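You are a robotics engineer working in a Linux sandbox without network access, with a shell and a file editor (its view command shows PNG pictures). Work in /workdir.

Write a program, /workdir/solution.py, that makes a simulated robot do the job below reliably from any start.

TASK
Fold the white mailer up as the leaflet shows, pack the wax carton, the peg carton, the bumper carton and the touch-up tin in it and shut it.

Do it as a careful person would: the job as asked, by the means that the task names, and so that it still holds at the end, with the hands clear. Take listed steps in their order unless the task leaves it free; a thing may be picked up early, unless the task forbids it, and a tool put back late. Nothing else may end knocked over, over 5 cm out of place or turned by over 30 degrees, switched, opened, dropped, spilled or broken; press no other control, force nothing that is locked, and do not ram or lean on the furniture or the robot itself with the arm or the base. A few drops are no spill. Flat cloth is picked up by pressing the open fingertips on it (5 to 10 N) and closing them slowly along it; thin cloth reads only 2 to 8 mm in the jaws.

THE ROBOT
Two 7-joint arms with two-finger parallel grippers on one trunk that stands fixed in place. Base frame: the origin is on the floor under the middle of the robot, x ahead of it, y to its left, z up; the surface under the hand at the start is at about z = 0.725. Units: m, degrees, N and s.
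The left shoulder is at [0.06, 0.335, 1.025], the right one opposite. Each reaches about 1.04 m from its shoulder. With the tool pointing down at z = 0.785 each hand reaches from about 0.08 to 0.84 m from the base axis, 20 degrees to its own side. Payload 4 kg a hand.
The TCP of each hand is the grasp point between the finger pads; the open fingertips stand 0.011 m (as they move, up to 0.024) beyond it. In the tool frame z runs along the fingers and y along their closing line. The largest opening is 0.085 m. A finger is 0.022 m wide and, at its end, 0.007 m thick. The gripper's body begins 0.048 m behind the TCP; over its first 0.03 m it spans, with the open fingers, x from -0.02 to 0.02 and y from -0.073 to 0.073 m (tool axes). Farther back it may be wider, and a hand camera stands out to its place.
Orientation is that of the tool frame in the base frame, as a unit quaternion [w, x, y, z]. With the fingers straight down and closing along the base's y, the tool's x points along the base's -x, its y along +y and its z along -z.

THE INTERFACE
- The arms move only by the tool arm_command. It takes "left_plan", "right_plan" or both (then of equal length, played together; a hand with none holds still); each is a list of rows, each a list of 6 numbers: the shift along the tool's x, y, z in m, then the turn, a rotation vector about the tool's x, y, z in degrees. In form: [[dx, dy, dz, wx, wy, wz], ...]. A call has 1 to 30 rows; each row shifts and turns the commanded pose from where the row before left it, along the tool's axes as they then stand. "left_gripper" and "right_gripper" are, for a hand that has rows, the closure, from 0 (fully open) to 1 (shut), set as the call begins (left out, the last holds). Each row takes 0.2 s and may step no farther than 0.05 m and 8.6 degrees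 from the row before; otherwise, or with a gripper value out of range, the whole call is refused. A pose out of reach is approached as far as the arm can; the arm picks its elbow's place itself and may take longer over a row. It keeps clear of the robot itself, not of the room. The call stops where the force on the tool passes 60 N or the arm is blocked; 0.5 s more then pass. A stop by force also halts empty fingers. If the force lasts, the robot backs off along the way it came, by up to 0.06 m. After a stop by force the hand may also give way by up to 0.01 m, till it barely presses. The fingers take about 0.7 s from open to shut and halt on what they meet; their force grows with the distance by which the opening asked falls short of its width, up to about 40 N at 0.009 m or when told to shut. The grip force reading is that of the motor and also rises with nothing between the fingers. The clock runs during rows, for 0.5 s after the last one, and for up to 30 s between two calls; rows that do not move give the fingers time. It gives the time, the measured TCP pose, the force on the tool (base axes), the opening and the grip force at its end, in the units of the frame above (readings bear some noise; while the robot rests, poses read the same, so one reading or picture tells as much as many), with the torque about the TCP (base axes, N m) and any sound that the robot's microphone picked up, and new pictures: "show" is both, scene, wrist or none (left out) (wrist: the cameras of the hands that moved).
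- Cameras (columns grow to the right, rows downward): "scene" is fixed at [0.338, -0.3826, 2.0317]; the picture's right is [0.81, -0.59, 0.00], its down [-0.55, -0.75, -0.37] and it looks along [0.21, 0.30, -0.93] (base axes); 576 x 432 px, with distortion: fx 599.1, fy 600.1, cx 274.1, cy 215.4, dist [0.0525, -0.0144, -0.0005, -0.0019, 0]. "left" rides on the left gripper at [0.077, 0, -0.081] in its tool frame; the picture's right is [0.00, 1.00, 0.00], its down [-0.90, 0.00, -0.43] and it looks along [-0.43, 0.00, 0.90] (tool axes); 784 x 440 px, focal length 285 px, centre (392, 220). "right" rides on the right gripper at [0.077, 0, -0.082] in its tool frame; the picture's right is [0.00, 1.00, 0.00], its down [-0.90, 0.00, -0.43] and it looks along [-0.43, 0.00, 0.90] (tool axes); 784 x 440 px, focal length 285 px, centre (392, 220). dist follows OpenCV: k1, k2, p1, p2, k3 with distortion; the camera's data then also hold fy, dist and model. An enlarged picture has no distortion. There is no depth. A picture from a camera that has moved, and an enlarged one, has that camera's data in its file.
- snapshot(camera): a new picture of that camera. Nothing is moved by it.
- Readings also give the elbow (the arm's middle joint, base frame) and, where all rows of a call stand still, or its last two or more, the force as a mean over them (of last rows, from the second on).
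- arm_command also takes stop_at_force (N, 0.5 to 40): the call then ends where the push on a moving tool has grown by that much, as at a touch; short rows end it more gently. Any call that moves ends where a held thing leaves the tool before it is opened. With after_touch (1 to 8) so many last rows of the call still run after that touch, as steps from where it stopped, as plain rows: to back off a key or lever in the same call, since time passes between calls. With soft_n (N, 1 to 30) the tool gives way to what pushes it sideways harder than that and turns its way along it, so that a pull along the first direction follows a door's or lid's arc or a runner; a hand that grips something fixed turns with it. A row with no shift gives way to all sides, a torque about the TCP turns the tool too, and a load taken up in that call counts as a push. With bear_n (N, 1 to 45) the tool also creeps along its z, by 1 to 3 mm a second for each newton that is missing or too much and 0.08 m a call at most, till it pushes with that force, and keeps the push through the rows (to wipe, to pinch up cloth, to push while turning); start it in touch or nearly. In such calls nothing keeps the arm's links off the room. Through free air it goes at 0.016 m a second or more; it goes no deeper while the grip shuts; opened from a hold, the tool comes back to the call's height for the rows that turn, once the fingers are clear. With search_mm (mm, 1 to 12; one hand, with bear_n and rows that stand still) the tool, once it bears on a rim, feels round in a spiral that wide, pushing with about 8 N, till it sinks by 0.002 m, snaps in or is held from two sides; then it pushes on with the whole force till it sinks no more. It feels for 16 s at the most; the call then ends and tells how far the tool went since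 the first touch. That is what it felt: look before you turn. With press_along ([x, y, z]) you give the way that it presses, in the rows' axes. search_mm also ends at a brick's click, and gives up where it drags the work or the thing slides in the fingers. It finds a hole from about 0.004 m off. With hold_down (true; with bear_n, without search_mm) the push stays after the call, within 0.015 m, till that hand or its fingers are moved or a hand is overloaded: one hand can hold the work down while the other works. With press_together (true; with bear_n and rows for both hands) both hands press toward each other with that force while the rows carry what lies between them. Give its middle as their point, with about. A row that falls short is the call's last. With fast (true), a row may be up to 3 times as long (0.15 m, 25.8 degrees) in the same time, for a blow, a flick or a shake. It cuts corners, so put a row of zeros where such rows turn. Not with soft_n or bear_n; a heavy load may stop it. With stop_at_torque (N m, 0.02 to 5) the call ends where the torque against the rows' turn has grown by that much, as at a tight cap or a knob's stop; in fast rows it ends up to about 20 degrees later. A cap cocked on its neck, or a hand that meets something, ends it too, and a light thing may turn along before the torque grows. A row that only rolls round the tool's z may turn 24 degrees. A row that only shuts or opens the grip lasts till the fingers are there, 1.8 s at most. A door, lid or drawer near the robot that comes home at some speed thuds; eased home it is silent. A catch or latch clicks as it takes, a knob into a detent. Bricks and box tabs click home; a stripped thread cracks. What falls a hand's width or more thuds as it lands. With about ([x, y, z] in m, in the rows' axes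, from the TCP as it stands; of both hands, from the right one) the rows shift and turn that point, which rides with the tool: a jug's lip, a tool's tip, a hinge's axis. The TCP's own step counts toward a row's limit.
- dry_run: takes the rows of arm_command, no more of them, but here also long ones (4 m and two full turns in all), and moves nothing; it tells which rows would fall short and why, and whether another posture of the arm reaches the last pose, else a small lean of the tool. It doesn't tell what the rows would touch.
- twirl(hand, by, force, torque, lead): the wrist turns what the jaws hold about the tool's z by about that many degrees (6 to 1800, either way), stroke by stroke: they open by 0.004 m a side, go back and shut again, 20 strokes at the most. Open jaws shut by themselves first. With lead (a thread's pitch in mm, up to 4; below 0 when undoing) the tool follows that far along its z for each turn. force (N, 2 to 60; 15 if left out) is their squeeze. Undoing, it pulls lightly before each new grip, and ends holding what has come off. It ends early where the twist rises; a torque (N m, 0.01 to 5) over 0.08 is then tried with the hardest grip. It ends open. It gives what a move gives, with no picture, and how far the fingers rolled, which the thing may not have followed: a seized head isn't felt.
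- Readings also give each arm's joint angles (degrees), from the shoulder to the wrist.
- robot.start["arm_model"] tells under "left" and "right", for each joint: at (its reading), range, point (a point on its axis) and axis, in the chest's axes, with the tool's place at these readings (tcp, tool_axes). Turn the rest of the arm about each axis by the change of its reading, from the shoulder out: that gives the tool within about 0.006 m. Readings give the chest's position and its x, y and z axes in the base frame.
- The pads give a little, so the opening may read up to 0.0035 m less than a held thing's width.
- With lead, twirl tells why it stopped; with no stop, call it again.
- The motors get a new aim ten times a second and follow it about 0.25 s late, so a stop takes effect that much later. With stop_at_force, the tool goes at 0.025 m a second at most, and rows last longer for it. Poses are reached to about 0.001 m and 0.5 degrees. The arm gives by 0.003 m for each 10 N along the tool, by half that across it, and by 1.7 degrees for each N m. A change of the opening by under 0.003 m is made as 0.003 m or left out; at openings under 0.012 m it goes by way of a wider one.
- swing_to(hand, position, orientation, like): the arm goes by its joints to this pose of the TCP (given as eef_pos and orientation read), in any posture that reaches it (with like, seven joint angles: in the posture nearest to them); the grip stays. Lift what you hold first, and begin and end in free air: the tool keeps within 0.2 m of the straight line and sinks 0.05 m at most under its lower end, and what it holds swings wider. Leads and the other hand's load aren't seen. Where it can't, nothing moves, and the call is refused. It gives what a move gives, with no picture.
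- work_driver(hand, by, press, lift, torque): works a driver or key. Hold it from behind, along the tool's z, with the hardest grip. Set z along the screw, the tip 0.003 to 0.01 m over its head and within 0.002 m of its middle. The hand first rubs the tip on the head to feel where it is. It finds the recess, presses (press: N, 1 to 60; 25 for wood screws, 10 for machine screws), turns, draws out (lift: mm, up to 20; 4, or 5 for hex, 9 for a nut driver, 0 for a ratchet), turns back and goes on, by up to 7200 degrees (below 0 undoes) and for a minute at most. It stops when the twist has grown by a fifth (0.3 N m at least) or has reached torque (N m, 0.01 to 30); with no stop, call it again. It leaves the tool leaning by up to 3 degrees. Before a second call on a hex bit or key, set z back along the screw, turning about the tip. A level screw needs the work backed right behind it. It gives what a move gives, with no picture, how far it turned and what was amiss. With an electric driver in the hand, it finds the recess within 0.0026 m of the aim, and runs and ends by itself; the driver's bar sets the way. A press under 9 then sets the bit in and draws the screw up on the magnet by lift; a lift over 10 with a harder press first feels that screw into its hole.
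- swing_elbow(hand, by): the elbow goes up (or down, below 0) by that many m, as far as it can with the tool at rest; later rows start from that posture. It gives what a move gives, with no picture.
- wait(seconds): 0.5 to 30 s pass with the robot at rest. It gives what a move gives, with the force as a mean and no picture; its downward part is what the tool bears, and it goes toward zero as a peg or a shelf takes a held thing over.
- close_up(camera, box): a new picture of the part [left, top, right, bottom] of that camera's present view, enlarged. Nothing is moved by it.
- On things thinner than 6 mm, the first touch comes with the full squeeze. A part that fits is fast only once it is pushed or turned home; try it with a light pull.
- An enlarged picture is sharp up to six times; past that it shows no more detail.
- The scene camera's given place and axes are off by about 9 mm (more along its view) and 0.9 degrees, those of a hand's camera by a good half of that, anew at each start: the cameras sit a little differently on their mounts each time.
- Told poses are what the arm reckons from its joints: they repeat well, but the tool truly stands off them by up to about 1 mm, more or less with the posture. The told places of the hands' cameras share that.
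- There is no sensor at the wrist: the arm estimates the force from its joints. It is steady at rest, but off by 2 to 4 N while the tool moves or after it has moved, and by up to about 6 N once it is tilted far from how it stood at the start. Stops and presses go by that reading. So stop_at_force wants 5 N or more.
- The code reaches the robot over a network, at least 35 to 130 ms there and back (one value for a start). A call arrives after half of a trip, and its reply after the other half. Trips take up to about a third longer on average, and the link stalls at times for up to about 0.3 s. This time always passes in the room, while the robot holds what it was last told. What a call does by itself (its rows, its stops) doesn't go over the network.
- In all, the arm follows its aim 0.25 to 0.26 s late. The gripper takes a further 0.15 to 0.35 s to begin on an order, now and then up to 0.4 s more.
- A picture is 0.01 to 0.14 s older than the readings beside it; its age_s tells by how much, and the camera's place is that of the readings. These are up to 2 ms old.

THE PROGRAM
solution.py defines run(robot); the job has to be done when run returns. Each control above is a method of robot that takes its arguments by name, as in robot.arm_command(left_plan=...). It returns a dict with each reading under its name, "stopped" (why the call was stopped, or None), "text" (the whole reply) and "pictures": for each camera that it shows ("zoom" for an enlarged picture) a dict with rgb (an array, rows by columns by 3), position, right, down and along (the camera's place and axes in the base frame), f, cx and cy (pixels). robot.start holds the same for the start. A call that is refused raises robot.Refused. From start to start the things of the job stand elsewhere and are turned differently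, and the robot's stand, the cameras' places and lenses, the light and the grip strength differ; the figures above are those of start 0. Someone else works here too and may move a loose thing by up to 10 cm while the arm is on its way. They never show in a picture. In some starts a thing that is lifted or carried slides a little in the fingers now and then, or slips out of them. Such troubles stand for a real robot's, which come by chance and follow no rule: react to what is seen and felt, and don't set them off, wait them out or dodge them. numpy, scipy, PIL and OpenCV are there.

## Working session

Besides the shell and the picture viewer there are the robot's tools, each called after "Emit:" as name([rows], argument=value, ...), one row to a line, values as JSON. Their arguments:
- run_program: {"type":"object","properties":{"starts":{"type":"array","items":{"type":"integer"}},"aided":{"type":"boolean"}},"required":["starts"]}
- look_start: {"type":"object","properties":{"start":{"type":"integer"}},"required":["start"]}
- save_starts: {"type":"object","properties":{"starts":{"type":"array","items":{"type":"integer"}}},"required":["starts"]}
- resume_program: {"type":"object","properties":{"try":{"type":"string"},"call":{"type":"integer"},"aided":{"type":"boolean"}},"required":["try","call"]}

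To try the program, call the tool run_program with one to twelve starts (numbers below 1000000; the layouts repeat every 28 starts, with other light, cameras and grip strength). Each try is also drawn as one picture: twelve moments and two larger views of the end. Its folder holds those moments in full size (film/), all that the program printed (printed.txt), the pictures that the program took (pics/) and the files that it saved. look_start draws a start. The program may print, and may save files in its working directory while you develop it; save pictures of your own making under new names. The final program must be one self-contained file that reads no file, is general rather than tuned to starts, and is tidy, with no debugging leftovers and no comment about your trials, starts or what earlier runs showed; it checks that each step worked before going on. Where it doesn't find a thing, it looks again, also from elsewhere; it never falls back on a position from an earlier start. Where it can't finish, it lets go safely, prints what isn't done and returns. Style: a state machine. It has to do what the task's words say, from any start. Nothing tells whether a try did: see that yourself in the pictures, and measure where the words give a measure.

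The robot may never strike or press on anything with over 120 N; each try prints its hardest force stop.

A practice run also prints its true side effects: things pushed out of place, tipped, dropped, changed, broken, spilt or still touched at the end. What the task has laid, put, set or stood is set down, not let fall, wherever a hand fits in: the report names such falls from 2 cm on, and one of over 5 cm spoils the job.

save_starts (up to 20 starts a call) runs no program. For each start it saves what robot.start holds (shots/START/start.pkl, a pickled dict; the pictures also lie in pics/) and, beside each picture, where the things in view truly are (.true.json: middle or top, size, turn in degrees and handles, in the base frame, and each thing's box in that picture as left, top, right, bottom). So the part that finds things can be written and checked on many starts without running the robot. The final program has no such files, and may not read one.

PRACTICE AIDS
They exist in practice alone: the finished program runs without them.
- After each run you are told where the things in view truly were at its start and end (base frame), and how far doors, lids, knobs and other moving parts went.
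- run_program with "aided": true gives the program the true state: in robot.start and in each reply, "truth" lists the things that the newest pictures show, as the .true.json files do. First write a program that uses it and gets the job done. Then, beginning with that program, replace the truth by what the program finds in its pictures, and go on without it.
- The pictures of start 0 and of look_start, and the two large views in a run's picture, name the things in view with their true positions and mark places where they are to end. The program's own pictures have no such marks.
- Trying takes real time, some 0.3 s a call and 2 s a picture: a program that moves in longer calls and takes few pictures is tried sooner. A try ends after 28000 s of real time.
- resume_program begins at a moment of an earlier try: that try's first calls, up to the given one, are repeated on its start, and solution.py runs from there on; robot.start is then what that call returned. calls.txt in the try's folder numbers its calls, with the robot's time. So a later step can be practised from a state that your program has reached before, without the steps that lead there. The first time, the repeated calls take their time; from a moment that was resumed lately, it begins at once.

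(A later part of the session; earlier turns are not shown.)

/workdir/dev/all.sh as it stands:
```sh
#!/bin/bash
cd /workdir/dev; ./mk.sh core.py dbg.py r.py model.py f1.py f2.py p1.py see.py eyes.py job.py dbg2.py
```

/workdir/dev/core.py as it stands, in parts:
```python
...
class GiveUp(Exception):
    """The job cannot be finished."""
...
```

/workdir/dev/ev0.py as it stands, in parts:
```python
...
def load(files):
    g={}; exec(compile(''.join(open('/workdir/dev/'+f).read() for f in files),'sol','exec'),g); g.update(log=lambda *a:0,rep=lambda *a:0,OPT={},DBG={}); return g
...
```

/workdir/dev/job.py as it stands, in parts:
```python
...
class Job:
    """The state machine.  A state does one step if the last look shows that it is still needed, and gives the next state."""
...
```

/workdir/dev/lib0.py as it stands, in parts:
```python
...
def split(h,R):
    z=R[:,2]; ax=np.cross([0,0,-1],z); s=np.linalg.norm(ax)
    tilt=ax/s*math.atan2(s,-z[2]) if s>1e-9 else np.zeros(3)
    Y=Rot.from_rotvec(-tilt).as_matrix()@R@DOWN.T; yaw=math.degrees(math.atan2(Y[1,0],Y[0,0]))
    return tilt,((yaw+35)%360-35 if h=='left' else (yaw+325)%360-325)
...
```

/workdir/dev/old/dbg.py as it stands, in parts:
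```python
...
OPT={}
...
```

Emit:
run_program(starts=[109,110,111,114,119,126])

```text
start 109: the program ran to its end; ended at 969 s after 500 calls; force stops 0; side effects: none; picture: runs/064_start109/film.png
truly, at the start (base frame, m): white mailer middle [0.541, 0.033, 0.726], turned -87.0 degrees; wax carton middle [0.787, 0.294, 0.733], turned -69.0 degrees; white mailer inside top [0.545, 0.033, 0.728], turned -87.0 degrees; peg carton middle [0.641, 0.329, 0.735], turned -164.0 degrees; bumper carton middle [0.708, -0.175, 0.734], turned 178.0 degrees; touch-up tin middle [0.605, -0.314, 0.737], turned 140.0 degrees; white mailer right inner wall middle [0.554, -0.183, 0.726], turned to 0.0 degrees (shut 90.0, open 0.0); white mailer right wall top middle [0.551, -0.147, 0.726], turned to 0.0 degrees (shut 90.0, open 0.0); white mailer right outer wall middle [0.549, -0.109, 0.726], turned to 0.0 degrees (shut 90.0, open 0.0); white mailer right front ear middle [0.45, -0.108, 0.726], turned to -0.0 degrees (shut 90.0, open 0.0); white mailer left inner wall middle [0.528, 0.249, 0.726], turned to 0.0 degrees (shut 90.0, open 0.0); white mailer left wall top middle [0.53, 0.213, 0.726], turned to 0.0 degrees (shut 90.0, open 0.0); white mailer left outer wall middle [0.532, 0.175, 0.726], turned to 0.0 degrees (shut 90.0, open 0.0); white mailer left front ear middle [0.433, 0.162, 0.726], turned to -0.0 degrees (shut 90.0, open 0.0); white mailer right back ear middle [0.648, -0.096, 0.726], turned to 0.0 degrees (shut 90.0, open 0.0); white mailer left back ear middle [0.632, 0.174, 0.726], turned to 0.0 degrees (shut 90.0, open 0.0)
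truly, at the end (base frame, m): white mailer right wall top middle [0.52, -0.103, 0.794], turned to 91.6 degrees (shut 90.0, open 0.0); white mailer left wall top middle [0.525, 0.107, 0.795], turned to 87.7 degrees (shut 90.0, open 0.0); white mailer lid middle [0.523, 0.002, 0.792], turned to 90.9 degrees (shut 90.0, open 0.0); white mailer right lid wing middle [0.52, -0.095, 0.767], turned to 90.0 degrees (shut 90.0, open 0.0); white mailer left lid wing middle [0.525, 0.099, 0.767], turned to 90.3 degrees (shut 90.0, open 0.0); white mailer right outer wall middle [0.52, -0.107, 0.761], turned to 89.6 degrees (shut 90.0, open 0.0); white mailer left inner wall middle [0.525, 0.103, 0.761], turned to 91.7 degrees (shut 90.0, open 0.0); white mailer left outer wall middle [0.525, 0.11, 0.761], turned to 89.6 degrees (shut 90.0, open 0.0); white mailer right inner wall middle [0.52, -0.099, 0.761], turned to 87.8 degrees (shut 90.0, open 0.0); white mailer front wall middle [0.456, 0.004, 0.76], turned to 89.2 degrees (shut 90.0, open 0.0); white mailer tuck flap middle [0.459, 0.003, 0.759], turned to 88.7 degrees (shut 90.0, open 0.0); white mailer back wall middle [0.588, 0.0, 0.761], turned to 91.1 degrees (shut 90.0, open 0.0)
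truly, parts that move: white mailer right inner wall turns from 90 (shut) to 0 (open) degrees: 0 at the start, 0 to 109.7 on the way, 87.8 at the end; white mailer right wall top turns from 90 (shut) to 0 (open) degrees: 0 at the start, -0.1 to 98.9 on the way, 91.6 at the end; white mailer right outer wall turns from 90 (shut) to 0 (open) degrees: 0 at the start, -0.2 to 90.4 on the way, 89.6 at the end; white mailer right front ear turns from 90 (shut) to 0 (open) degrees: -0 at the start, -76.5 to 157 on the way, 89.6 at the end; white mailer left inner wall turns from 90 (shut) to 0 (open) degrees: 0 at the start, 0 to 101.7 on the way, 91.7 at the end; white mailer left wall top turns from 90 (shut) to 0 (open) degrees: 0 at the start, -0.1 to 94.2 on the way, 87.7 at the end; white mailer left outer wall turns from 90 (shut) to 0 (open) degrees: 0 at the start, -0.5 to 90.4 on the way, 89.6 at the end; white mailer left front ear turns from 90 (shut) to 0 (open) degrees: -0 at the start, -76.5 to 157.6 on the way, 89.6 at the end

start 110: the program ran to its end; ended at 1007 s after 515 calls; force stops 0; side effects: none; picture: runs/064_start110/film.png
truly, at the start (base frame, m): white mailer middle [0.54, 0.026, 0.726], turned -77.0 degrees; wax carton middle [0.792, 0.29, 0.733], turned 125.0 degrees; white mailer inside top [0.544, 0.027, 0.728], turned -77.0 degrees; peg carton middle [0.611, 0.417, 0.735], turned -175.0 degrees; bumper carton middle [0.76, -0.193, 0.734], turned -68.0 degrees; touch-up tin middle [0.712, -0.343, 0.737], turned 119.0 degrees; white mailer left inner wall middle [0.493, 0.237, 0.726], turned to 0.0 degrees (shut 90.0, open 0.0); white mailer left wall top middle [0.501, 0.201, 0.726], turned to 0.0 degrees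 (shut 90.0, open 0.0); white mailer right front ear middle [0.473, -0.128, 0.726], turned to -0.0 degrees (shut 90.0, open 0.0); white mailer left outer wall middle [0.509, 0.165, 0.726], turned to 0.0 degrees (shut 90.0, open 0.0); white mailer left front ear middle [0.414, 0.136, 0.726], turned to -0.0 degrees (shut 90.0, open 0.0); white mailer left back ear middle [0.607, 0.179, 0.726], turned to 0.0 degrees (shut 90.0, open 0.0); white mailer front wall middle [0.442, 0.004, 0.726], turned to 0.0 degrees (shut 90.0, open 0.0); white mailer right outer wall middle [0.571, -0.113, 0.726], turned to 0.0 degrees (shut 90.0, open 0.0); white mailer right wall top middle [0.579, -0.15, 0.726], turned to 0.0 degrees (shut 90.0, open 0.0); white mailer right inner wall middle [0.588, -0.186, 0.726], turned to 0.0 degrees (shut 90.0, open 0.0)
truly, at the end (base frame, m): white mailer middle [0.515, 0.002, 0.726], turned -89.0 degrees; white mailer left wall top middle [0.513, 0.108, 0.795], turned to 90.3 degrees (shut 90.0, open 0.0); white mailer right wall top middle [0.517, -0.103, 0.794], turned to 92.1 degrees (shut 90.0, open 0.0); white mailer lid middle [0.515, 0.003, 0.792], turned to 90.9 degrees (shut 90.0, open 0.0); white mailer left lid wing middle [0.513, 0.099, 0.767], turned to 90.4 degrees (shut 90.0, open 0.0); white mailer right lid wing middle [0.517, -0.094, 0.767], turned to 90.3 degrees (shut 90.0, open 0.0); white mailer left outer wall middle [0.513, 0.111, 0.761], turned to 89.6 degrees (shut 90.0, open 0.0); white mailer left inner wall middle [0.513, 0.104, 0.761], turned to 89.1 degrees (shut 90.0, open 0.0); white mailer right outer wall middle [0.517, -0.106, 0.761], turned to 89.6 degrees (shut 90.0, open 0.0); white mailer right inner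 wall middle [0.517, -0.099, 0.761], turned to 87.3 degrees (shut 90.0, open 0.0); white mailer front wall middle [0.448, 0.001, 0.76], turned to 89.2 degrees (shut 90.0, open 0.0); white mailer tuck flap middle [0.451, 0.001, 0.759], turned to 88.7 degrees (shut 90.0, open 0.0); white mailer back wall middle [0.581, 0.004, 0.761], turned to 91.1 degrees (shut 90.0, open 0.0)
truly, parts that move: white mailer left inner wall turns from 90 (shut) to 0 (open) degrees: 0 at the start, 0 to 113.7 on the way, 89.1 at the end; white mailer left wall top turns from 90 (shut) to 0 (open) degrees: 0 at the start, -0.1 to 93.8 on the way, 90.3 at the end; white mailer right front ear turns from 90 (shut) to 0 (open) degrees: -0 at the start, -76 to 157.6 on the way, 89.6 at the end; white mailer left outer wall turns from 90 (shut) to 0 (open) degrees: 0 at the start, -0.6 to 90.3 on the way, 89.6 at the end; white mailer left front ear turns from 90 (shut) to 0 (open) degrees: -0 at the start, -76 to 157.5 on the way, 89.6 at the end; white mailer left back ear turns from 90 (shut) to 0 (open) degrees: 0 at the start, -33.9 to 153.3 on the way, 89.6 at the end; white mailer front wall turns from 90 (shut) to 0 (open) degrees: 0 at the start, 0 to 160.7 on the way, 89.2 at the end; white mailer right outer wall turns from 90 (shut) to 0 (open) degrees: 0 at the start, -0.2 to 90.4 on the way, 89.6 at the end

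start 111: the program ran to its end; ended at 430 s after 225 calls; force stops 0; side effects: none; picture: runs/064_start111/film.png
truly, at the start (base frame, m): white mailer middle [0.582, 0.065, 0.726], turned -116.0 degrees; wax carton middle [0.761, 0.398, 0.733], turned -145.0 degrees; white mailer inside top [0.586, 0.063, 0.728], turned -116.0 degrees; peg carton middle [0.632, 0.474, 0.735], turned 55.0 degrees; bumper carton middle [0.892, -0.173, 0.734], turned 82.0 degrees; touch-up tin middle [0.645, -0.238, 0.737], turned 155.0 degrees; white mailer left front ear middle [0.552, 0.229, 0.726], turned to -0.0 degrees (shut 90.0, open 0.0); white mailer left outer wall middle [0.644, 0.193, 0.726], turned to 0.0 degrees (shut 90.0, open 0.0); white mailer left wall top middle [0.66, 0.227, 0.726], turned to 0.0 degrees (shut 90.0, open 0.0); white mailer front wall middle [0.492, 0.108, 0.726], turned to 0.0 degrees (shut 90.0, open 0.0); white mailer left inner wall middle [0.676, 0.26, 0.726], turned to 0.0 degrees (shut 90.0, open 0.0); white mailer right inner wall middle [0.488, -0.13, 0.726], turned to 0.0 degrees (shut 90.0, open 0.0); white mailer right wall top middle [0.504, -0.097, 0.726], turned to 0.0 degrees (shut 90.0, open 0.0); white mailer right outer wall middle [0.52, -0.064, 0.726], turned to 0.0 degrees (shut 90.0, open 0.0); white mailer right back ear middle [0.613, -0.1, 0.726], turned to 0.0 degrees (shut 90.0, open 0.0); white mailer left back ear middle [0.73, 0.143, 0.726], turned to 0.0 degrees (shut 90.0, open 0.0)
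truly, at the end (base frame, m): white mailer middle [0.503, 0.006, 0.727], turned -98.0 degrees; wax carton middle [0.761, 0.398, 0.733], turned -145.0 degrees; white mailer inside top [0.507, 0.005, 0.728], turned -98.0 degrees; peg carton middle [0.632, 0.474, 0.735], turned 55.0 degrees; bumper carton middle [0.75, -0.384, 0.734], turned 0.0 degrees; touch-up tin middle [0.707, -0.291, 0.737], turned 154.0 degrees; white mailer right lid wing middle [0.636, -0.13, 0.793], turned to 42.4 degrees (shut 90.0, open 0.0); white mailer tuck flap middle [0.712, -0.024, 0.867], turned to 0.2 degrees (shut 90.0, open 0.0); white mailer left front ear middle [0.424, 0.154, 0.726], turned to 0.2 degrees (shut 90.0, open 0.0); white mailer right outer wall middle [0.483, -0.135, 0.727], turned to 0.0 degrees (shut 90.0, open 0.0); white mailer right front ear middle [0.386, -0.113, 0.726], turned to -0.1 degrees (shut 90.0, open 0.0); white mailer right wall top middle [0.477, -0.172, 0.727], turned to 0.1 degrees (shut 90.0, open 0.0); white mailer left outer wall middle [0.523, 0.147, 0.727], turned to 0.0 degrees (shut 90.0, open 0.0); white mailer right inner wall middle [0.472, -0.208, 0.727], turned to 0.1 degrees (shut 90.0, open 0.0); white mailer left wall top middle [0.529, 0.184, 0.727], turned to -0.0 degrees (shut 90.0, open 0.0); white mailer front wall middle [0.404, 0.02, 0.726], turned to -0.2 degrees (shut 90.0, open 0.0)
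truly, parts that move: white mailer left front ear turns from 90 (shut) to 0 (open) degrees: -0 at the start, -0 to 0.2 on the way, 0.2 at the end; white mailer left outer wall turns from 90 (shut) to 0 (open) degrees: 0 at the start, -2.2 to 0.2 on the way, 0 at the end; white mailer left wall top turns from 90 (shut) to 0 (open) degrees: 0 at the start, -0.1 to 0.8 on the way, -0 at the end; white mailer front wall turns from 90 (shut) to 0 (open) degrees: 0 at the start, -0.2 to 0 on the way, -0.2 at the end; white mailer left inner wall turns from 90 (shut) to 0 (open) degrees: 0 at the start, 0 to 1.4 on the way, -0 at the end; white mailer right inner wall turns from 90 (shut) to 0 (open) degrees: 0 at the start, 0 to 0.3 on the way, 0.1 at the end; white mailer right wall top turns from 90 (shut) to 0 (open) degrees: 0 at the start, -0.1 to 0.3 on the way, 0.1 at the end; white mailer right outer wall turns from 90 (shut) to 0 (open) degrees: 0 at the start, -0.3 to 0.1 on the way, 0 at the end
Stopped: could not raise the back wall.  Not done: folding the mailer up, packing the wax carton, packing the peg carton, packing the bumper carton, packing the touch-up tin, shutting the lid.

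start 114: the program ran to its end; ended at 979 s after 496 calls; force stops 0; side effects: none; picture: runs/064_start114/film.png
truly, at the start (base frame, m): white mailer middle [0.55, -0.07, 0.726], turned -118.0 degrees; wax carton middle [0.815, 0.138, 0.733], turned 136.0 degrees; white mailer inside top [0.554, -0.072, 0.728], turned -118.0 degrees; peg carton middle [0.497, 0.251, 0.735], turned 133.0 degrees; bumper carton middle [0.776, -0.394, 0.734], turned 71.0 degrees; touch-up tin middle [0.533, -0.356, 0.737], turned -3.0 degrees; white mailer left front ear middle [0.525, 0.096, 0.726], turned to -0.0 degrees (shut 90.0, open 0.0); white mailer left inner wall middle [0.651, 0.122, 0.726], turned to 0.0 degrees (shut 90.0, open 0.0); white mailer left wall top middle [0.634, 0.089, 0.726], turned to 0.0 degrees (shut 90.0, open 0.0); white mailer left outer wall middle [0.617, 0.056, 0.726], turned to 0.0 degrees (shut 90.0, open 0.0); white mailer front wall middle [0.462, -0.023, 0.726], turned to 0.0 degrees (shut 90.0, open 0.0); white mailer right wall top middle [0.466, -0.229, 0.726], turned to 0.0 degrees (shut 90.0, open 0.0); white mailer right inner wall middle [0.449, -0.262, 0.726], turned to 0.0 degrees (shut 90.0, open 0.0); white mailer right outer wall middle [0.484, -0.196, 0.726], turned to 0.0 degrees (shut 90.0, open 0.0); white mailer right back ear middle [0.575, -0.236, 0.726], turned to 0.0 degrees (shut 90.0, open 0.0); white mailer right front ear middle [0.399, -0.143, 0.726], turned to -0.0 degrees (shut 90.0, open 0.0)
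truly, at the end (base frame, m): white mailer right wall top middle [0.509, -0.108, 0.794], turned to 92.2 degrees (shut 90.0, open 0.0); white mailer left wall top middle [0.523, 0.102, 0.795], turned to 90.3 degrees (shut 90.0, open 0.0); white mailer lid middle [0.516, -0.003, 0.792], turned to 90.9 degrees (shut 90.0, open 0.0); white mailer right lid wing middle [0.51, -0.1, 0.767], turned to 90.4 degrees (shut 90.0, open 0.0); white mailer left lid wing middle [0.522, 0.093, 0.767], turned to 90.6 degrees (shut 90.0, open 0.0); white mailer right outer wall middle [0.509, -0.112, 0.761], turned to 89.6 degrees (shut 90.0, open 0.0); white mailer right inner wall middle [0.509, -0.104, 0.761], turned to 87.2 degrees (shut 90.0, open 0.0); white mailer left outer wall middle [0.523, 0.105, 0.761], turned to 89.6 degrees (shut 90.0, open 0.0); white mailer left inner wall middle [0.522, 0.098, 0.761], turned to 89.1 degrees (shut 90.0, open 0.0); white mailer front wall middle [0.449, 0.001, 0.76], turned to 89.2 degrees (shut 90.0, open 0.0); white mailer tuck flap middle [0.452, 0.001, 0.759], turned to 88.7 degrees (shut 90.0, open 0.0); white mailer back wall middle [0.582, -0.008, 0.761], turned to 91.1 degrees (shut 90.0, open 0.0)
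truly, parts that move: white mailer left front ear turns from 90 (shut) to 0 (open) degrees: -0 at the start, -77 to 157.5 on the way, 89.6 at the end; white mailer left inner wall turns from 90 (shut) to 0 (open) degrees: 0 at the start, 0 to 112.6 on the way, 89.1 at the end; white mailer left wall top turns from 90 (shut) to 0 (open) degrees: 0 at the start, -0.1 to 93.6 on the way, 90.3 at the end; white mailer left outer wall turns from 90 (shut) to 0 (open) degrees: 0 at the start, -0.8 to 90.3 on the way, 89.6 at the end; white mailer front wall turns from 90 (shut) to 0 (open) degrees: 0 at the start, 0 to 161 on the way, 89.2 at the end; white mailer right wall top turns from 90 (shut) to 0 (open) degrees: 0 at the start, -0.1 to 98.8 on the way, 92.2 at the end; white mailer right inner wall turns from 90 (shut) to 0 (open) degrees: 0 at the start, 0 to 98.8 on the way, 87.2 at the end; white mailer right outer wall turns from 90 (shut) to 0 (open) degrees: 0 at the start, -0.3 to 90.4 on the way, 89.6 at the end

start 119: the program ran to its end; ended at 996 s after 522 calls; force stops 0; side effects: none; picture: runs/064_start119/film.png
truly, at the start (base frame, m): white mailer middle [0.56, 0.028, 0.726], turned -64.0 degrees; wax carton middle [0.719, 0.349, 0.733], turned -105.0 degrees; white mailer inside top [0.564, 0.029, 0.728], turned -64.0 degrees; peg carton middle [0.492, 0.462, 0.735], turned 21.0 degrees; bumper carton middle [0.777, -0.354, 0.734], turned 22.0 degrees; touch-up tin middle [0.853, -0.11, 0.737], turned -121.0 degrees; white mailer right front ear middle [0.531, -0.137, 0.726], turned to -0.0 degrees (shut 90.0, open 0.0); white mailer right outer wall middle [0.624, -0.1, 0.726], turned to 0.0 degrees (shut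 90.0, open 0.0); white mailer right wall top middle [0.64, -0.134, 0.726], turned to 0.0 degrees (shut 90.0, open 0.0); white mailer front wall middle [0.47, -0.017, 0.726], turned to 0.0 degrees (shut 90.0, open 0.0); white mailer right inner wall middle [0.657, -0.167, 0.726], turned to 0.0 degrees (shut 90.0, open 0.0); white mailer left inner wall middle [0.464, 0.222, 0.726], turned to 0.0 degrees (shut 90.0, open 0.0); white mailer left wall top middle [0.48, 0.189, 0.726], turned to 0.0 degrees (shut 90.0, open 0.0); white mailer left outer wall middle [0.497, 0.155, 0.726], turned to 0.0 degrees (shut 90.0, open 0.0); white mailer right back ear middle [0.709, -0.049, 0.726], turned to 0.0 degrees (shut 90.0, open 0.0); white mailer left back ear middle [0.589, 0.193, 0.726], turned to 0.0 degrees (shut 90.0, open 0.0)
truly, at the end (base frame, m): white mailer right wall top middle [0.518, -0.107, 0.794], turned to 92.6 degrees (shut 90.0, open 0.0); white mailer left wall top middle [0.523, 0.104, 0.794], turned to 90.8 degrees (shut 90.0, open 0.0); white mailer lid middle [0.521, -0.001, 0.792], turned to 90.9 degrees (shut 90.0, open 0.0); white mailer right lid wing middle [0.518, -0.098, 0.767], turned to 90.5 degrees (shut 90.0, open 0.0); white mailer left lid wing middle [0.522, 0.095, 0.767], turned to 90.4 degrees (shut 90.0, open 0.0); white mailer right outer wall middle [0.518, -0.11, 0.761], turned to 89.6 degrees (shut 90.0, open 0.0); white mailer left outer wall middle [0.523, 0.107, 0.761], turned to 89.6 degrees (shut 90.0, open 0.0); white mailer right inner wall middle [0.518, -0.103, 0.761], turned to 86.8 degrees (shut 90.0, open 0.0); white mailer left inner wall middle [0.522, 0.1, 0.761], turned to 88.6 degrees (shut 90.0, open 0.0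); white mailer front wall middle [0.453, 0.0, 0.76], turned to 89.2 degrees (shut 90.0, open 0.0); white mailer tuck flap middle [0.456, 0.0, 0.759], turned to 88.7 degrees (shut 90.0, open 0.0); white mailer back wall middle [0.586, -0.003, 0.761], turned to 91.1 degrees (shut 90.0, open 0.0)
truly, parts that move: white mailer right front ear turns from 90 (shut) to 0 (open) degrees: -0 at the start, -76.2 to 159.6 on the way, 89.6 at the end; white mailer right outer wall turns from 90 (shut) to 0 (open) degrees: 0 at the start, -0.2 to 90.4 on the way, 89.6 at the end; white mailer right wall top turns from 90 (shut) to 0 (open) degrees: 0 at the start, -0.1 to 98.6 on the way, 92.6 at the end; white mailer front wall turns from 90 (shut) to 0 (open) degrees: 0 at the start, 0 to 160.8 on the way, 89.2 at the end; white mailer right inner wall turns from 90 (shut) to 0 (open) degrees: 0 at the start, 0 to 100 on the way, 86.8 at the end; white mailer left inner wall turns from 90 (shut) to 0 (open) degrees: 0 at the start, 0 to 111.4 on the way, 88.6 at the end; white mailer left wall top turns from 90 (shut) to 0 (open) degrees: 0 at the start, -0.1 to 93.8 on the way, 90.8 at the end; white mailer left outer wall turns from 90 (shut) to 0 (open) degrees: 0 at the start, -0.5 to 90.4 on the way, 89.6 at the end

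start 126: the program ran to its end; ended at 1103 s after 544 calls; force stops 0; side effects: none; picture: runs/064_start126/film.png
truly, at the start (base frame, m): white mailer middle [0.645, -0.17, 0.726], turned 32.0 degrees; wax carton middle [0.709, 0.208, 0.733], turned -137.0 degrees; white mailer inside top [0.643, -0.167, 0.728], turned 32.0 degrees; peg carton middle [0.533, 0.312, 0.735], turned 51.0 degrees; bumper carton middle [0.751, -0.393, 0.734], turned -155.0 degrees; touch-up tin middle [0.571, -0.52, 0.737], turned 42.0 degrees; white mailer left front ear middle [0.584, -0.326, 0.726], turned to -0.0 degrees (shut 90.0, open 0.0); white mailer left wall top middle [0.493, -0.266, 0.726], turned to 0.0 degrees (shut 90.0, open 0.0); white mailer left outer wall middle [0.524, -0.247, 0.726], turned to 0.0 degrees (shut 90.0, open 0.0); white mailer left inner wall middle [0.462, -0.286, 0.726], turned to 0.0 degrees (shut 90.0, open 0.0); white mailer tuck flap middle [0.487, 0.079, 0.726], turned to -0.0 degrees (shut 90.0, open 0.0); white mailer front wall middle [0.698, -0.255, 0.726], turned to 0.0 degrees (shut 90.0, open 0.0); white mailer left back ear middle [0.478, -0.159, 0.726], turned to 0.0 degrees (shut 90.0, open 0.0); white mailer right lid wing middle [0.641, 0.065, 0.726], turned to 0.0 degrees (shut 90.0, open 0.0); white mailer lid middle [0.538, -0.002, 0.726], turned to 0.0 degrees (shut 90.0, open 0.0); white mailer back wall middle [0.591, -0.085, 0.726], turned to -0.0 degrees (shut 90.0, open 0.0)
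truly, at the end (base frame, m): white mailer left wall top middle [0.517, 0.107, 0.795], turned to 89.7 degrees (shut 90.0, open 0.0); white mailer right wall top middle [0.516, -0.104, 0.794], turned to 92.3 degrees (shut 90.0, open 0.0); white mailer lid middle [0.517, 0.001, 0.792], turned to 90.9 degrees (shut 90.0, open 0.0); white mailer left lid wing middle [0.517, 0.098, 0.767], turned to 90.6 degrees (shut 90.0, open 0.0); white mailer right lid wing middle [0.516, -0.095, 0.767], turned to 90.7 degrees (shut 90.0, open 0.0); white mailer left outer wall middle [0.517, 0.11, 0.761], turned to 89.6 degrees (shut 90.0, open 0.0); white mailer left inner wall middle [0.517, 0.103, 0.761], turned to 89.7 degrees (shut 90.0, open 0.0); white mailer right outer wall middle [0.516, -0.107, 0.761], turned to 89.6 degrees (shut 90.0, open 0.0); white mailer right inner wall middle [0.516, -0.1, 0.761], turned to 87.1 degrees (shut 90.0, open 0.0); white mailer front wall middle [0.45, 0.002, 0.76], turned to 89.2 degrees (shut 90.0, open 0.0); white mailer tuck flap middle [0.453, 0.002, 0.759], turned to 88.7 degrees (shut 90.0, open 0.0); white mailer back wall middle [0.582, 0.001, 0.761], turned to 91.1 degrees (shut 90.0, open 0.0)
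truly, parts that move: white mailer left front ear turns from 90 (shut) to 0 (open) degrees: -0 at the start, -76 to 157.7 on the way, 89.6 at the end; white mailer left wall top turns from 90 (shut) to 0 (open) degrees: 0 at the start, -0.1 to 93 on the way, 89.7 at the end; white mailer left outer wall turns from 90 (shut) to 0 (open) degrees: 0 at the start, -0.6 to 90.3 on the way, 89.6 at the end; white mailer left inner wall turns from 90 (shut) to 0 (open) degrees: 0 at the start, 0 to 111.5 on the way, 89.7 at the end; white mailer tuck flap turns from 90 (shut) to 0 (open) degrees: -0 at the start, -0 to 112.9 on the way, 88.7 at the end; white mailer front wall turns from 90 (shut) to 0 (open) degrees: 0 at the start, 0 to 160.7 on the way, 89.2 at the end; white mailer left back ear turns from 90 (shut) to 0 (open) degrees: 0 at the start, -28.7 to 154.1 on the way, 89.6 at the end; white mailer right lid wing turns from 90 (shut) to 0 (open) degrees: 0 at the start, -19.8 to 172 on the way, 90.7 at the end
```

View /workdir/runs/064_start111/film.png

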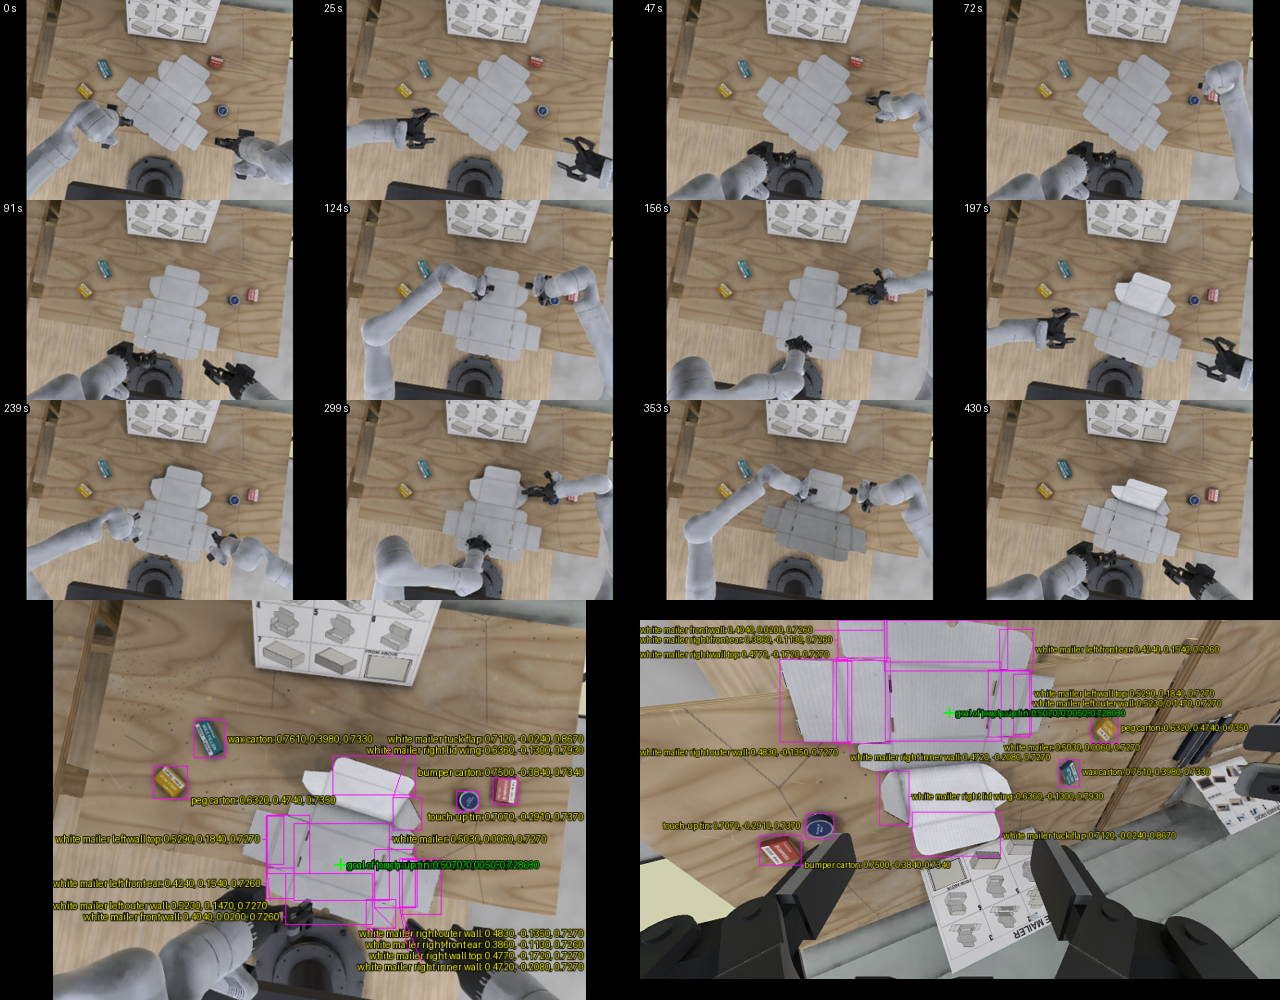

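```bash
cd /workdir/runs/064_start111; awk '$1>=85' calls.txt | sed 's/ s arm_command//; s/ s snapshot/*/; s/ s swing_to/SW/' | awk '{printf "%s:%s ", $1,$2}' | fold -w 200; echo; cd /workdir/dev; ./all.sh
```

```text
85:145.2 86:145.2* 87:145.3* 88:148.7 89:148.8* 90:148.9* 91:156.0 92:157.2 93:158.9 94:160.3 95:162.5 96:166.4 97:167.9 98:169.5 99:171.1 100:172.7 101:173.6 102:174.6 103:175.6 104:178.5 105:181.6 1
06:183.4 107:184.3 108:186.5 109:188.2 110:190.6 111:192.3 112:197.1 113:197.1* 114:197.2* 115:200.6 116:200.7* 117:200.8* 118:211.9 119:213.1 120:214.5 121:216.2 122:218.8 123:220.1 124:223.3 125:223
.4* 126:223.5* 127:226.8 128:226.9* 129:227.0* 130:238.6 131:239.8 132:241.1 133:242.5 134:245.1 135:247.0 136:250.2 137:250.2* 138:250.3* 139:253.7 140:253.8* 141:253.9* 142:259.6 143:261.9 144:263.9
 145:265.2 146:266.2 147:267.6 148:271.5 149:274.3 150:277.4 151:278.5 152:280.6 153:283.6 154:283.7* 155:283.7* 156:287.1 157:287.2* 158:287.3* 159:294.4 160:295.5 161:297.3 162:298.7 163:300.7 164:3
04.5 165:306.1 166:307.7 167:309.2 168:310.8 169:311.8 170:314.6 171:317.5 172:319.3 173:320.3 174:322.9 175:324.7 176:327.0 177:328.9 178:333.6 179:333.7* 180:333.8* 181:337.2 182:337.3* 183:337.4* 1
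84:349.1 185:350.7 186:352.6 187:354.0 188:355.7 189:357.1 190:360.9 191:363.6 192:366.1 193:367.1 194:369.1 195:371.4 196:371.5* 197:371.6* 198:375.0 199:375.0* 200:375.1* 201:389.1 202:390.2 203:392
.1 204:393.4 205:396.1 206:400.0 207:401.6 208:403.2 209:404.8 210:406.3 211:407.3 212:410.1 213:413.0 214:414.8 215:415.8 216:417.9 217:419.1 218:420.6 219:422.4 220:426.6 221:426.7* 222:426.8* 223:4
30.1 224:430.2* 225:430.3* 
built
```

```bash
cd /workdir/dev; cat >> dbg2.py <<'E'
_att=Job.attempt
def _at(self,what,*a):
    if OPT.get('until') and re.search(OPT['until'],f'{what} {self.tries[what]+1}'): raise GiveUp('(until)')
    _att(self,what,*a)
Job.attempt=_at
E
echo "OPT.update(watch='^(held|shut|80|100|120|140|163|straight|wing)', until='front wall|back wall 2|slide the blank to the work place 3')" > r.py; ./all.sh
```

```text
built
```

Emit:
run_program(starts=[111], aided=true)

```text
start 111: the program ran to its end; ended at 201 s after 128 calls; force stops 0; side effects: none; picture: runs/065_start111/film.png
truly, at the start (base frame, m): white mailer middle [0.582, 0.065, 0.726], turned -116.0 degrees; wax carton middle [0.761, 0.398, 0.733], turned -145.0 degrees; white mailer inside top [0.586, 0.063, 0.728], turned -116.0 degrees; peg carton middle [0.632, 0.474, 0.735], turned 55.0 degrees; bumper carton middle [0.892, -0.173, 0.734], turned 82.0 degrees; touch-up tin middle [0.645, -0.238, 0.737], turned 155.0 degrees; white mailer left front ear middle [0.552, 0.229, 0.726], turned to -0.0 degrees (shut 90.0, open 0.0); white mailer left outer wall middle [0.644, 0.193, 0.726], turned to 0.0 degrees (shut 90.0, open 0.0); white mailer left wall top middle [0.66, 0.227, 0.726], turned to 0.0 degrees (shut 90.0, open 0.0); white mailer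 front wall middle [0.492, 0.108, 0.726], turned to 0.0 degrees (shut 90.0, open 0.0); white mailer left inner wall middle [0.676, 0.26, 0.726], turned to 0.0 degrees (shut 90.0, open 0.0); white mailer right inner wall middle [0.488, -0.13, 0.726], turned to 0.0 degrees (shut 90.0, open 0.0); white mailer right wall top middle [0.504, -0.097, 0.726], turned to 0.0 degrees (shut 90.0, open 0.0); white mailer right outer wall middle [0.52, -0.064, 0.726], turned to 0.0 degrees (shut 90.0, open 0.0); white mailer right back ear middle [0.613, -0.1, 0.726], turned to 0.0 degrees (shut 90.0, open 0.0); white mailer left back ear middle [0.73, 0.143, 0.726], turned to 0.0 degrees (shut 90.0, open 0.0)
truly, at the end (base frame, m): white mailer middle [0.484, 0.009, 0.727], turned -95.0 degrees; wax carton middle [0.761, 0.398, 0.733], turned -145.0 degrees; white mailer inside top [0.488, 0.008, 0.728], turned -95.0 degrees; peg carton middle [0.632, 0.474, 0.735], turned 55.0 degrees; bumper carton middle [0.751, -0.373, 0.734], turned -1.0 degrees; touch-up tin middle [0.707, -0.29, 0.737], turned 155.0 degrees; white mailer right outer wall middle [0.471, -0.133, 0.727], turned to 0.0 degrees (shut 90.0, open 0.0); white mailer left front ear middle [0.398, 0.152, 0.726], turned to -0.0 degrees (shut 90.0, open 0.0); white mailer right wall top middle [0.467, -0.17, 0.727], turned to -0.0 degrees (shut 90.0, open 0.0); white mailer left outer wall middle [0.498, 0.151, 0.727], turned to 0.0 degrees (shut 90.0, open 0.0); white mailer right front ear middle [0.373, -0.116, 0.726], turned to -0.0 degrees (shut 90.0, open 0.0); white mailer left wall top middle [0.501, 0.188, 0.727], turned to -0.0 degrees (shut 90.0, open 0.0); white mailer right inner wall middle [0.464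, -0.207, 0.727], turned to 0.0 degrees (shut 90.0, open 0.0); white mailer right lid wing middle [0.651, -0.126, 0.778], turned to 32.3 degrees (shut 90.0, open 0.0); white mailer left inner wall middle [0.505, 0.225, 0.727], turned to -0.0 degrees (shut 90.0, open 0.0); white mailer front wall middle [0.384, 0.018, 0.726], turned to -0.0 degrees (shut 90.0, open 0.0)
truly, parts that move: white mailer left front ear turns from 90 (shut) to 0 (open) degrees: -0 at the start, -0 to -0 on the way, -0 at the end; white mailer left outer wall turns from 90 (shut) to 0 (open) degrees: 0 at the start, 0 to 0.1 on the way, 0 at the end; white mailer left wall top turns from 90 (shut) to 0 (open) degrees: 0 at the start, -0.1 to 0 on the way, -0 at the end; white mailer front wall turns from 90 (shut) to 0 (open) degrees: 0 at the start, 0 to 0 on the way, -0 at the end; white mailer left inner wall turns from 90 (shut) to 0 (open) degrees: 0 at the start, 0 to 0.1 on the way, -0 at the end; white mailer right inner wall turns from 90 (shut) to 0 (open) degrees: 0 at the start, 0 to 0.2 on the way, 0 at the end; white mailer right wall top turns from 90 (shut) to 0 (open) degrees: 0 at the start, -0.1 to 0 on the way, -0 at the end; white mailer right outer wall turns from 90 (shut) to 0 (open) degrees: 0 at the start, 0 to 0 on the way, 0 at the end
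Stopped: (until).  Not done: folding the mailer up, packing the wax carton, packing the peg carton, packing the bumper carton, packing the touch-up tin, shutting the lid.
```

```bash
cd /workdir/runs; cut -c1-190 065_start111/log.txt | grep -v -E " grip | up \|| down \|"
```

```text
== find the mailer and the four things 1
   swing left [-45.7, 27.5, -36.8, 103.2, -36.6, 61.5, 127.6]
   swing right [-46.3, 25.3, -35.8, 106.3, -39.0, 60.3, 129.1]
29 SURVEY 581.3 65.3 -116.0 q0.90/0 | true 582 65 -116 wax(762,397,34) peg(633,475,55) bum(890,-173,80) tou(643,-238,0)
== set aside the touch-up tin 1
50 FIND tou(705,-289,0)
== set aside the bumper carton 1
71 FIND bum(749,-371,-0)
== slide the blank to the work place 1
  78 on | l:w0.0/12 d[-1,-5,-11] F[-1,-1,12] r:w0.0/12 d[1,-3,-9] F[0,1,16] 
  80 there | l:w0.0/12 d[2,-8,-10] F[-4,4,16] r:w0.0/12 d[5,0,-9] F[-6,-3,16] 
93 LOOK 511.0 10.7 -94.0 q0.96/2 | true 512 10 -94
== slide the blank to the work place 2
  106 on | l:w0.0/12 d[-1,-4,-10] F[-2,3,17] r:w0.0/13 d[1,-3,-10] F[2,1,18] 
  107 there | l:w0.0/12 d[3,-7,-10] F[-6,4,19] r:w0.0/12 d[6,-1,-10] F[-6,-1,16] 
118 LOOK 503.9 2.3 -91.5 q0.93/1 | true 505 1 -91
== lift the lid's wing 1
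  127 held | l:w0.0/12 d[-4,-9,-26] F[4,0,31] r:w25.7 || 505 1 1 -91  
  130 table | l:w0.0/12 d[-4,-9,-26] F[4,0,31] r:w25.7 
  131 bite | l:w0.0/12 d[-4,-9,-26] F[4,0,31] r:w25.7 d[-4,-1,-1] F[6,0,3] 
  135 edge | l:w0.0/12 d[-4,-9,-26] F[3,-1,32] r:w25.7 d[-4,0,1] 
  140 wing | l:w0.0/12 d[-4,-9,-26] F[4,0,31] r:w25.7 || 505 1 1 -91 RLW=43 
149 LOOK 504.2 2.3 -91.4 q0.92/1 RLW=44 | true 505 1 -91
== raise the back wall 1
  159 held | l:w0.0/12 d[-5,-6,-22] F[0,1,38] r:w50.4 || 505 1 1 -91  
  163 shut | l:w0.0/12 d[-5,-6,-22] F[0,1,37] r:w2.9/17 || 505 1 1 -91  
  166 80 | l:w0.0/12 d[-4,-1,-20] F[-2,-6,39] r:w7.7/22 d[-7,-6,-6] F[5,4,6] || 494 0 14 -94 RLW=31 BW=11 L=46 
  168 100 | l:w0.0/12 d[-4,1,-20] F[-2,-11,39] r:w13.2/22 d[-7,-6,-6] F[6,5,8] || 490 -1 15 -95 RLW=36 BW=6 L=62 
  170 120 | l:w0.0/12 d[-3,3,-19] F[-3,-13,37] r:w17.5/22 d[-6,-6,-7] F[5,3,8] || 486 -1 14 -97 RLW=43 L=74 
  172 140 | l:w0.0/12 d[-3,5,-18] F[-4,-16,37] r:w20.9/22 d[-6,-6,-6] F[4,3,8] || 481 -2 12 -99 RLW=50 BW=2 
  173 163 | l:w0.0/12 d[-2,7,-17] F[-4,-18,37] r:w11.3/22 d[-2,-1,-4] F[3,-3,5] || 479 -3 11 -100 RLW=63 BW=-3 
  177 100 | l:w0.0/13 d[-1,6,-11] F[-6,-16,26] r:w0.0/13 || 485 -1 13 -97 RLW=76 L=42 
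STOP stopped in row 8 (right hand): the held thing left the tool; the commanded pose 
  182 straight | l:w0.0/12 d[-1,7,-10] F[-6,-20,26] r:w0.0/17 || 476 10 10 -95 RLW=43 L=46 
201 LOOK 483.6 9.8 -95.6 q0.93/2 L=38 LIW=-4 RLW=32 | true 484 9 -95
END 0 troubles, state clear_way
```

```bash
cd /workdir/runs; for d in 051_* 052_*; do echo -n "${d:9}: "; awk '/== raise the back wall 1/{p=1;next} p&&/LOOK/{match($0,/BW=[0-9-]+/); printf " %s", substr($0,RSTART,RLENGTH); exit} p&&/ (held|shut|80|120|163) \|/{ if($2=="held"){match($0,/l:w[0-9.]+\/[0-9]+/); printf "%s", substr($0,RSTART,RLENGTH)} else {match($0,/r:w[0-9.]+(\/[0-9]+)?/); printf " %s:%s", $2, substr($0,RSTART+3,RLENGTH-3)}}' $d/log.txt; echo; done; grep -A12 "== raise the back wall 1" 052_start103/log.txt | cut -c1-150
```

```text
58: 
61: l:w0.0/11 shut:3.2/16 80:4.0/17 120:6.0/19 163:5.6/18 BW=78
62: l:w0.0/26 shut:2.9/30 80:3.6/31 120:3.2/30 163:3.2/30 BW=83
63: l:w0.0/20 shut:2.6/25 80:3.6/25 120:3.3/25 163:3.3/24 BW=82
64: l:w0.0/34 shut:2.9/39 80:3.1/38 120:3.1/39 163:3.1/39 BW=82
65: l:w0.0/34 shut:3.1/39 80:3.1/39 120:3.1/39 163:3.1/38 BW=83
66: l:w0.0/11 shut:2.8/16 80:4.0/16 120:6.0/20 163:4.4/17 BW=80
67: l:w0.0/20 shut:2.7/25 80:3.5/25 120:3.2/25 163:3.2/25 BW=82
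69: l:w0.0/15 shut:2.9/20 80:3.5/20 120:3.5/20 163:3.2/20 BW=82
70: l:w0.0/13 shut:2.7/18 80:4.0/18 120:5.2/21 163:4.8/20 BW=79
72: l:w0.0/25 shut:2.7/28 80:3.2/29 120:3.2/29 163:3.2/29 BW=82
73: l:w0.0/23 shut:2.9/28 80:3.6/28 120:3.2/28 163:3.2/28 BW=83
102: l:w0.0/19 shut:2.7/24 80:3.5/25 120:3.2/24 163:3.2/24 BW=82
103: l:w0.0/25 shut:2.9/30 80:3.2/30 120:3.2/30 163:3.2/30 BW=83
104: l:w0.0/24 shut:2.9/29 80:3.5/29 120:3.2/30 163:3.2/29 BW=82
105: l:w0.0/12 shut:2.9/18 80:3.6/18 120:5.2/20 163:3.6/18 BW=81
106: l:w0.0/15 shut:2.9/20 80:3.6/19 120:3.1/20 163:4.1/20 BW=80
107: l:w0.0/30 shut:2.7/34 80:3.0/35 120:3.0/34 163:3.0/35 BW=82
108: l:w0.0/34 shut:2.9/38 80:3.2/38 120:3.2/39 163:3.2/39 BW=83
84: l:w0.0/31 shut:2.8/36 80:3.1/37 120:3.1/36 163:3.1/36 BW=83
87: l:w0.0/26 shut:2.8/31 80:3.2/31 120:3.2/30 163:3.2/30 BW=83
95: l:w0.0/14 shut:2.7/19 80:3.7/19 120:3.1/19 163:3.7/20 BW=81
96: l:w0.0/32 shut:2.7/37 80:3.2/37 120:3.2/37 163:3.2/36 BW=82
99: l:w0.0/19 shut:3.1/24 80:3.7/24 120:3.1/24 163:3.1/24 BW=82
== raise the back wall 1
  141 held | l:w0.0/25 d[-4,-7,-21] F[-1,2,36] r:w50.4 
  144 shut | l:w0.0/25 d[-4,-7,-21] F[-1,2,36] r:w2.9/30 
  148 80 | l:w0.0/25 d[-4,-7,-21] F[-1,2,37] r:w3.2/30 d[-1,-2,-3] 
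  150 100 | l:w0.0/26 d[-4,-6,-21] F[-1,2,36] r:w3.6/30 d[0,-2,-9] F[-2,6,11] 
  152 120 | l:w0.0/25 d[-4,-6,-21] F[-1,2,36] r:w3.2/30 d[0,2,-10] F[2,-1,16] 
  153 140 | l:w0.0/25 d[-4,-6,-21] F[-1,2,36] r:w2.9/30 d[-1,3,-10] F[5,-6,17] 
  155 163 | l:w0.0/25 d[-4,-6,-21] F[-1,2,36] r:w3.2/30 d[0,4,-13] F[4,-5,23] 
  159 100 | l:w0.0/25 d[-2,-4,-14] F[-2,2,24] r:w2.9/30 F[1,-1,-7] 
  162 straight | l:w0.0/25 d[-2,-4,-14] F[-2,2,24] r:w3.2/29 F[3,-1,-6] 
179 LOOK 504.2 -0.3 -91.2 q0.94/1 BW=83 L=-17 LBE=-39 RBE=-38 RLW=7 | true 504 0 -91
== raise the front wall 1
  190 held | l:w32.4 r:w0.0/28 d[4,-7,-19] F[1,7,31] 
```

```bash
cd /workdir; cat dev/rect.py; ls shots | tr '\n' ' '; echo; ls runs/065_start111/pics | head -8; cat runs/065_start111/pics/$(ls runs/065_start111/pics | head -1); ls shots/0 shots/0/pics; python3 - <<'E'
import json,glob
f=glob.glob('/workdir/shots/0/**/*scene.true.json',recursive=True)[0]
d=json.load(open(f)); d=d if isinstance(d,list) else d.get('things',d)
print([t['name'] for t in d])
E
```

```text
import pickle,sys
sys.path.insert(0,'/workdir/dev')
from lib0 import *
M,out=pickle.load(open('/workdir/runs/004_start23/blank.pkl','rb'))
s=2800
xs=np.arange(-.28,.28,1/s); ys=np.arange(.37,-.16,-1/s)
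X,Y=np.meshgrid(xs,ys)
P=(np.stack([X,Y,0*X+.003,0*X+1],-1)@M.T)[...,:3]
img=np.zeros(X.shape+(3,),np.uint8)
for p in out:
    u=project(p,P).astype(np.float32)
    w=cv2.remap(p['rgb'],u[...,0]-.5,u[...,1]-.5,cv2.INTER_CUBIC)
    ok=(u[...,0]>2)&(u[...,0]<p['rgb'].shape[1]-2)&(u[...,1]>2)&(u[...,1]<p['rgb'].shape[0]-2)
    img[ok]=w[ok]
cv2.imwrite('/tmp/rect_raw.png',img[...,::-1])
for x in np.arange(-.25,.26,.05):
    c=int((x+.28)*s); img[::6,c]=(255,0,0); cv2.putText(img,f'{x*1000:.0f}',(c,15),0,.5,(255,0,0))
for y in np.arange(-.15,.36,.05):
    c=int((.37-y)*s); img[c,::6]=(255,0,0); cv2.putText(img,f'{y*1000:.0f}',(0,c),0,.5,(255,0,0))
cv2.imwrite('/tmp/a.png',img[...,::-1])
0 1 10 1008 1009 1010 1011 1012 1013 1014 1015 1016 1017 1018 1019 1020 1021 1022 1023 1024 1025 1026 1027 11 12 13 14 15 16 17 18 19 2 20 21 22 23 24 25 26 27 3 4 5 6 7 8 9 
000_left.json
000_left.png
000_right.json
000_right.png
000_scene.json
000_scene.png
005_left.json
005_left.png
{"position": [0.4428, 0.2505, 1.0605], "right": [0.0019, 1.0, 0.0012], "down": [0.9025, -0.0022, 0.4308], "along": [0.4308, 0.0003, -0.9025], "f": 284.8, "cx": 392.0, "cy": 220.0, "age_s": 0.037}shots/0:
pics
start.pkl

shots/0/pics:
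000_left.json
000_left.png
000_left.true.json
000_right.json
000_right.png
000_right.true.json
000_scene.json
000_scene.png
000_scene.true.json
['white mailer', 'wax carton', 'white mailer inside', 'peg carton', 'bumper carton', 'touch-up tin', 'white mailer right front ear', 'white mailer right wall top', 'white mailer right inner wall', 'white mailer right outer wall', 'white mailer front wall', 'white mailer left inner wall', 'white mailer left wall top', 'white mailer right back ear', 'white mailer left outer wall', 'white mailer left front ear']
```

```bash
cd /workdir; cat > dev/edge.py <<'E'
"""rectified strips of the table's front edge from the scene camera"""
import sys,json,cv2,numpy as np
def rect(png,xs,ys,z=.725):
    c=json.load(open(png[:-3]+'json')); im=cv2.imread(png)
    X,Y=np.meshgrid(xs,ys,indexing='ij'); P=np.stack([X,Y,0*X+z],-1)-c['position']
    q=P@np.array([c['right'],c['down'],c['along']]).T; u=q[...,:2]/q[...,2:]
    r2=(u**2).sum(-1,keepdims=True); d=c.get('dist',[0,0]); u=u*(1+d[0]*r2+d[1]*r2**2)
    px=(u*[c['f'],c.get('fy',c['f'])]+[c['cx'],c['cy']]).astype(np.float32)
    return cv2.remap(im,px[...,0],px[...,1],cv2.INTER_LINEAR)
if __name__=='__main__':
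    tiles=[]
    for p in sys.argv[1:]:
        im=rect(p,np.arange(.56,.28,-.002),np.arange(.4,-.4,-.002))
        for x in (.5,.45,.4,.35): im[int((.56-x)/.002),::5]=(0,0,255)
        cv2.putText(im,p.split('/')[1].split('start')[-1],(2,14),0,.55,(0,255,255),2); tiles.append(im[:140,:400])
    while len(tiles)%4: tiles.append(0*tiles[0])
    cv2.imwrite('/tmp/m.png',np.vstack([np.hstack(tiles[i:i+4]) for i in range(0,len(tiles),4)]))
E
python3 dev/edge.py $(for i in $(seq 0 27); do echo shots/$i/pics/000_scene.png; done) runs/065_start111/pics/000_scene.png runs/052_start103/pics/000_scene.png runs/051_start61/pics/000_scene.png shots/1027/pics/000_scene.png
```

```text
(no output)
```

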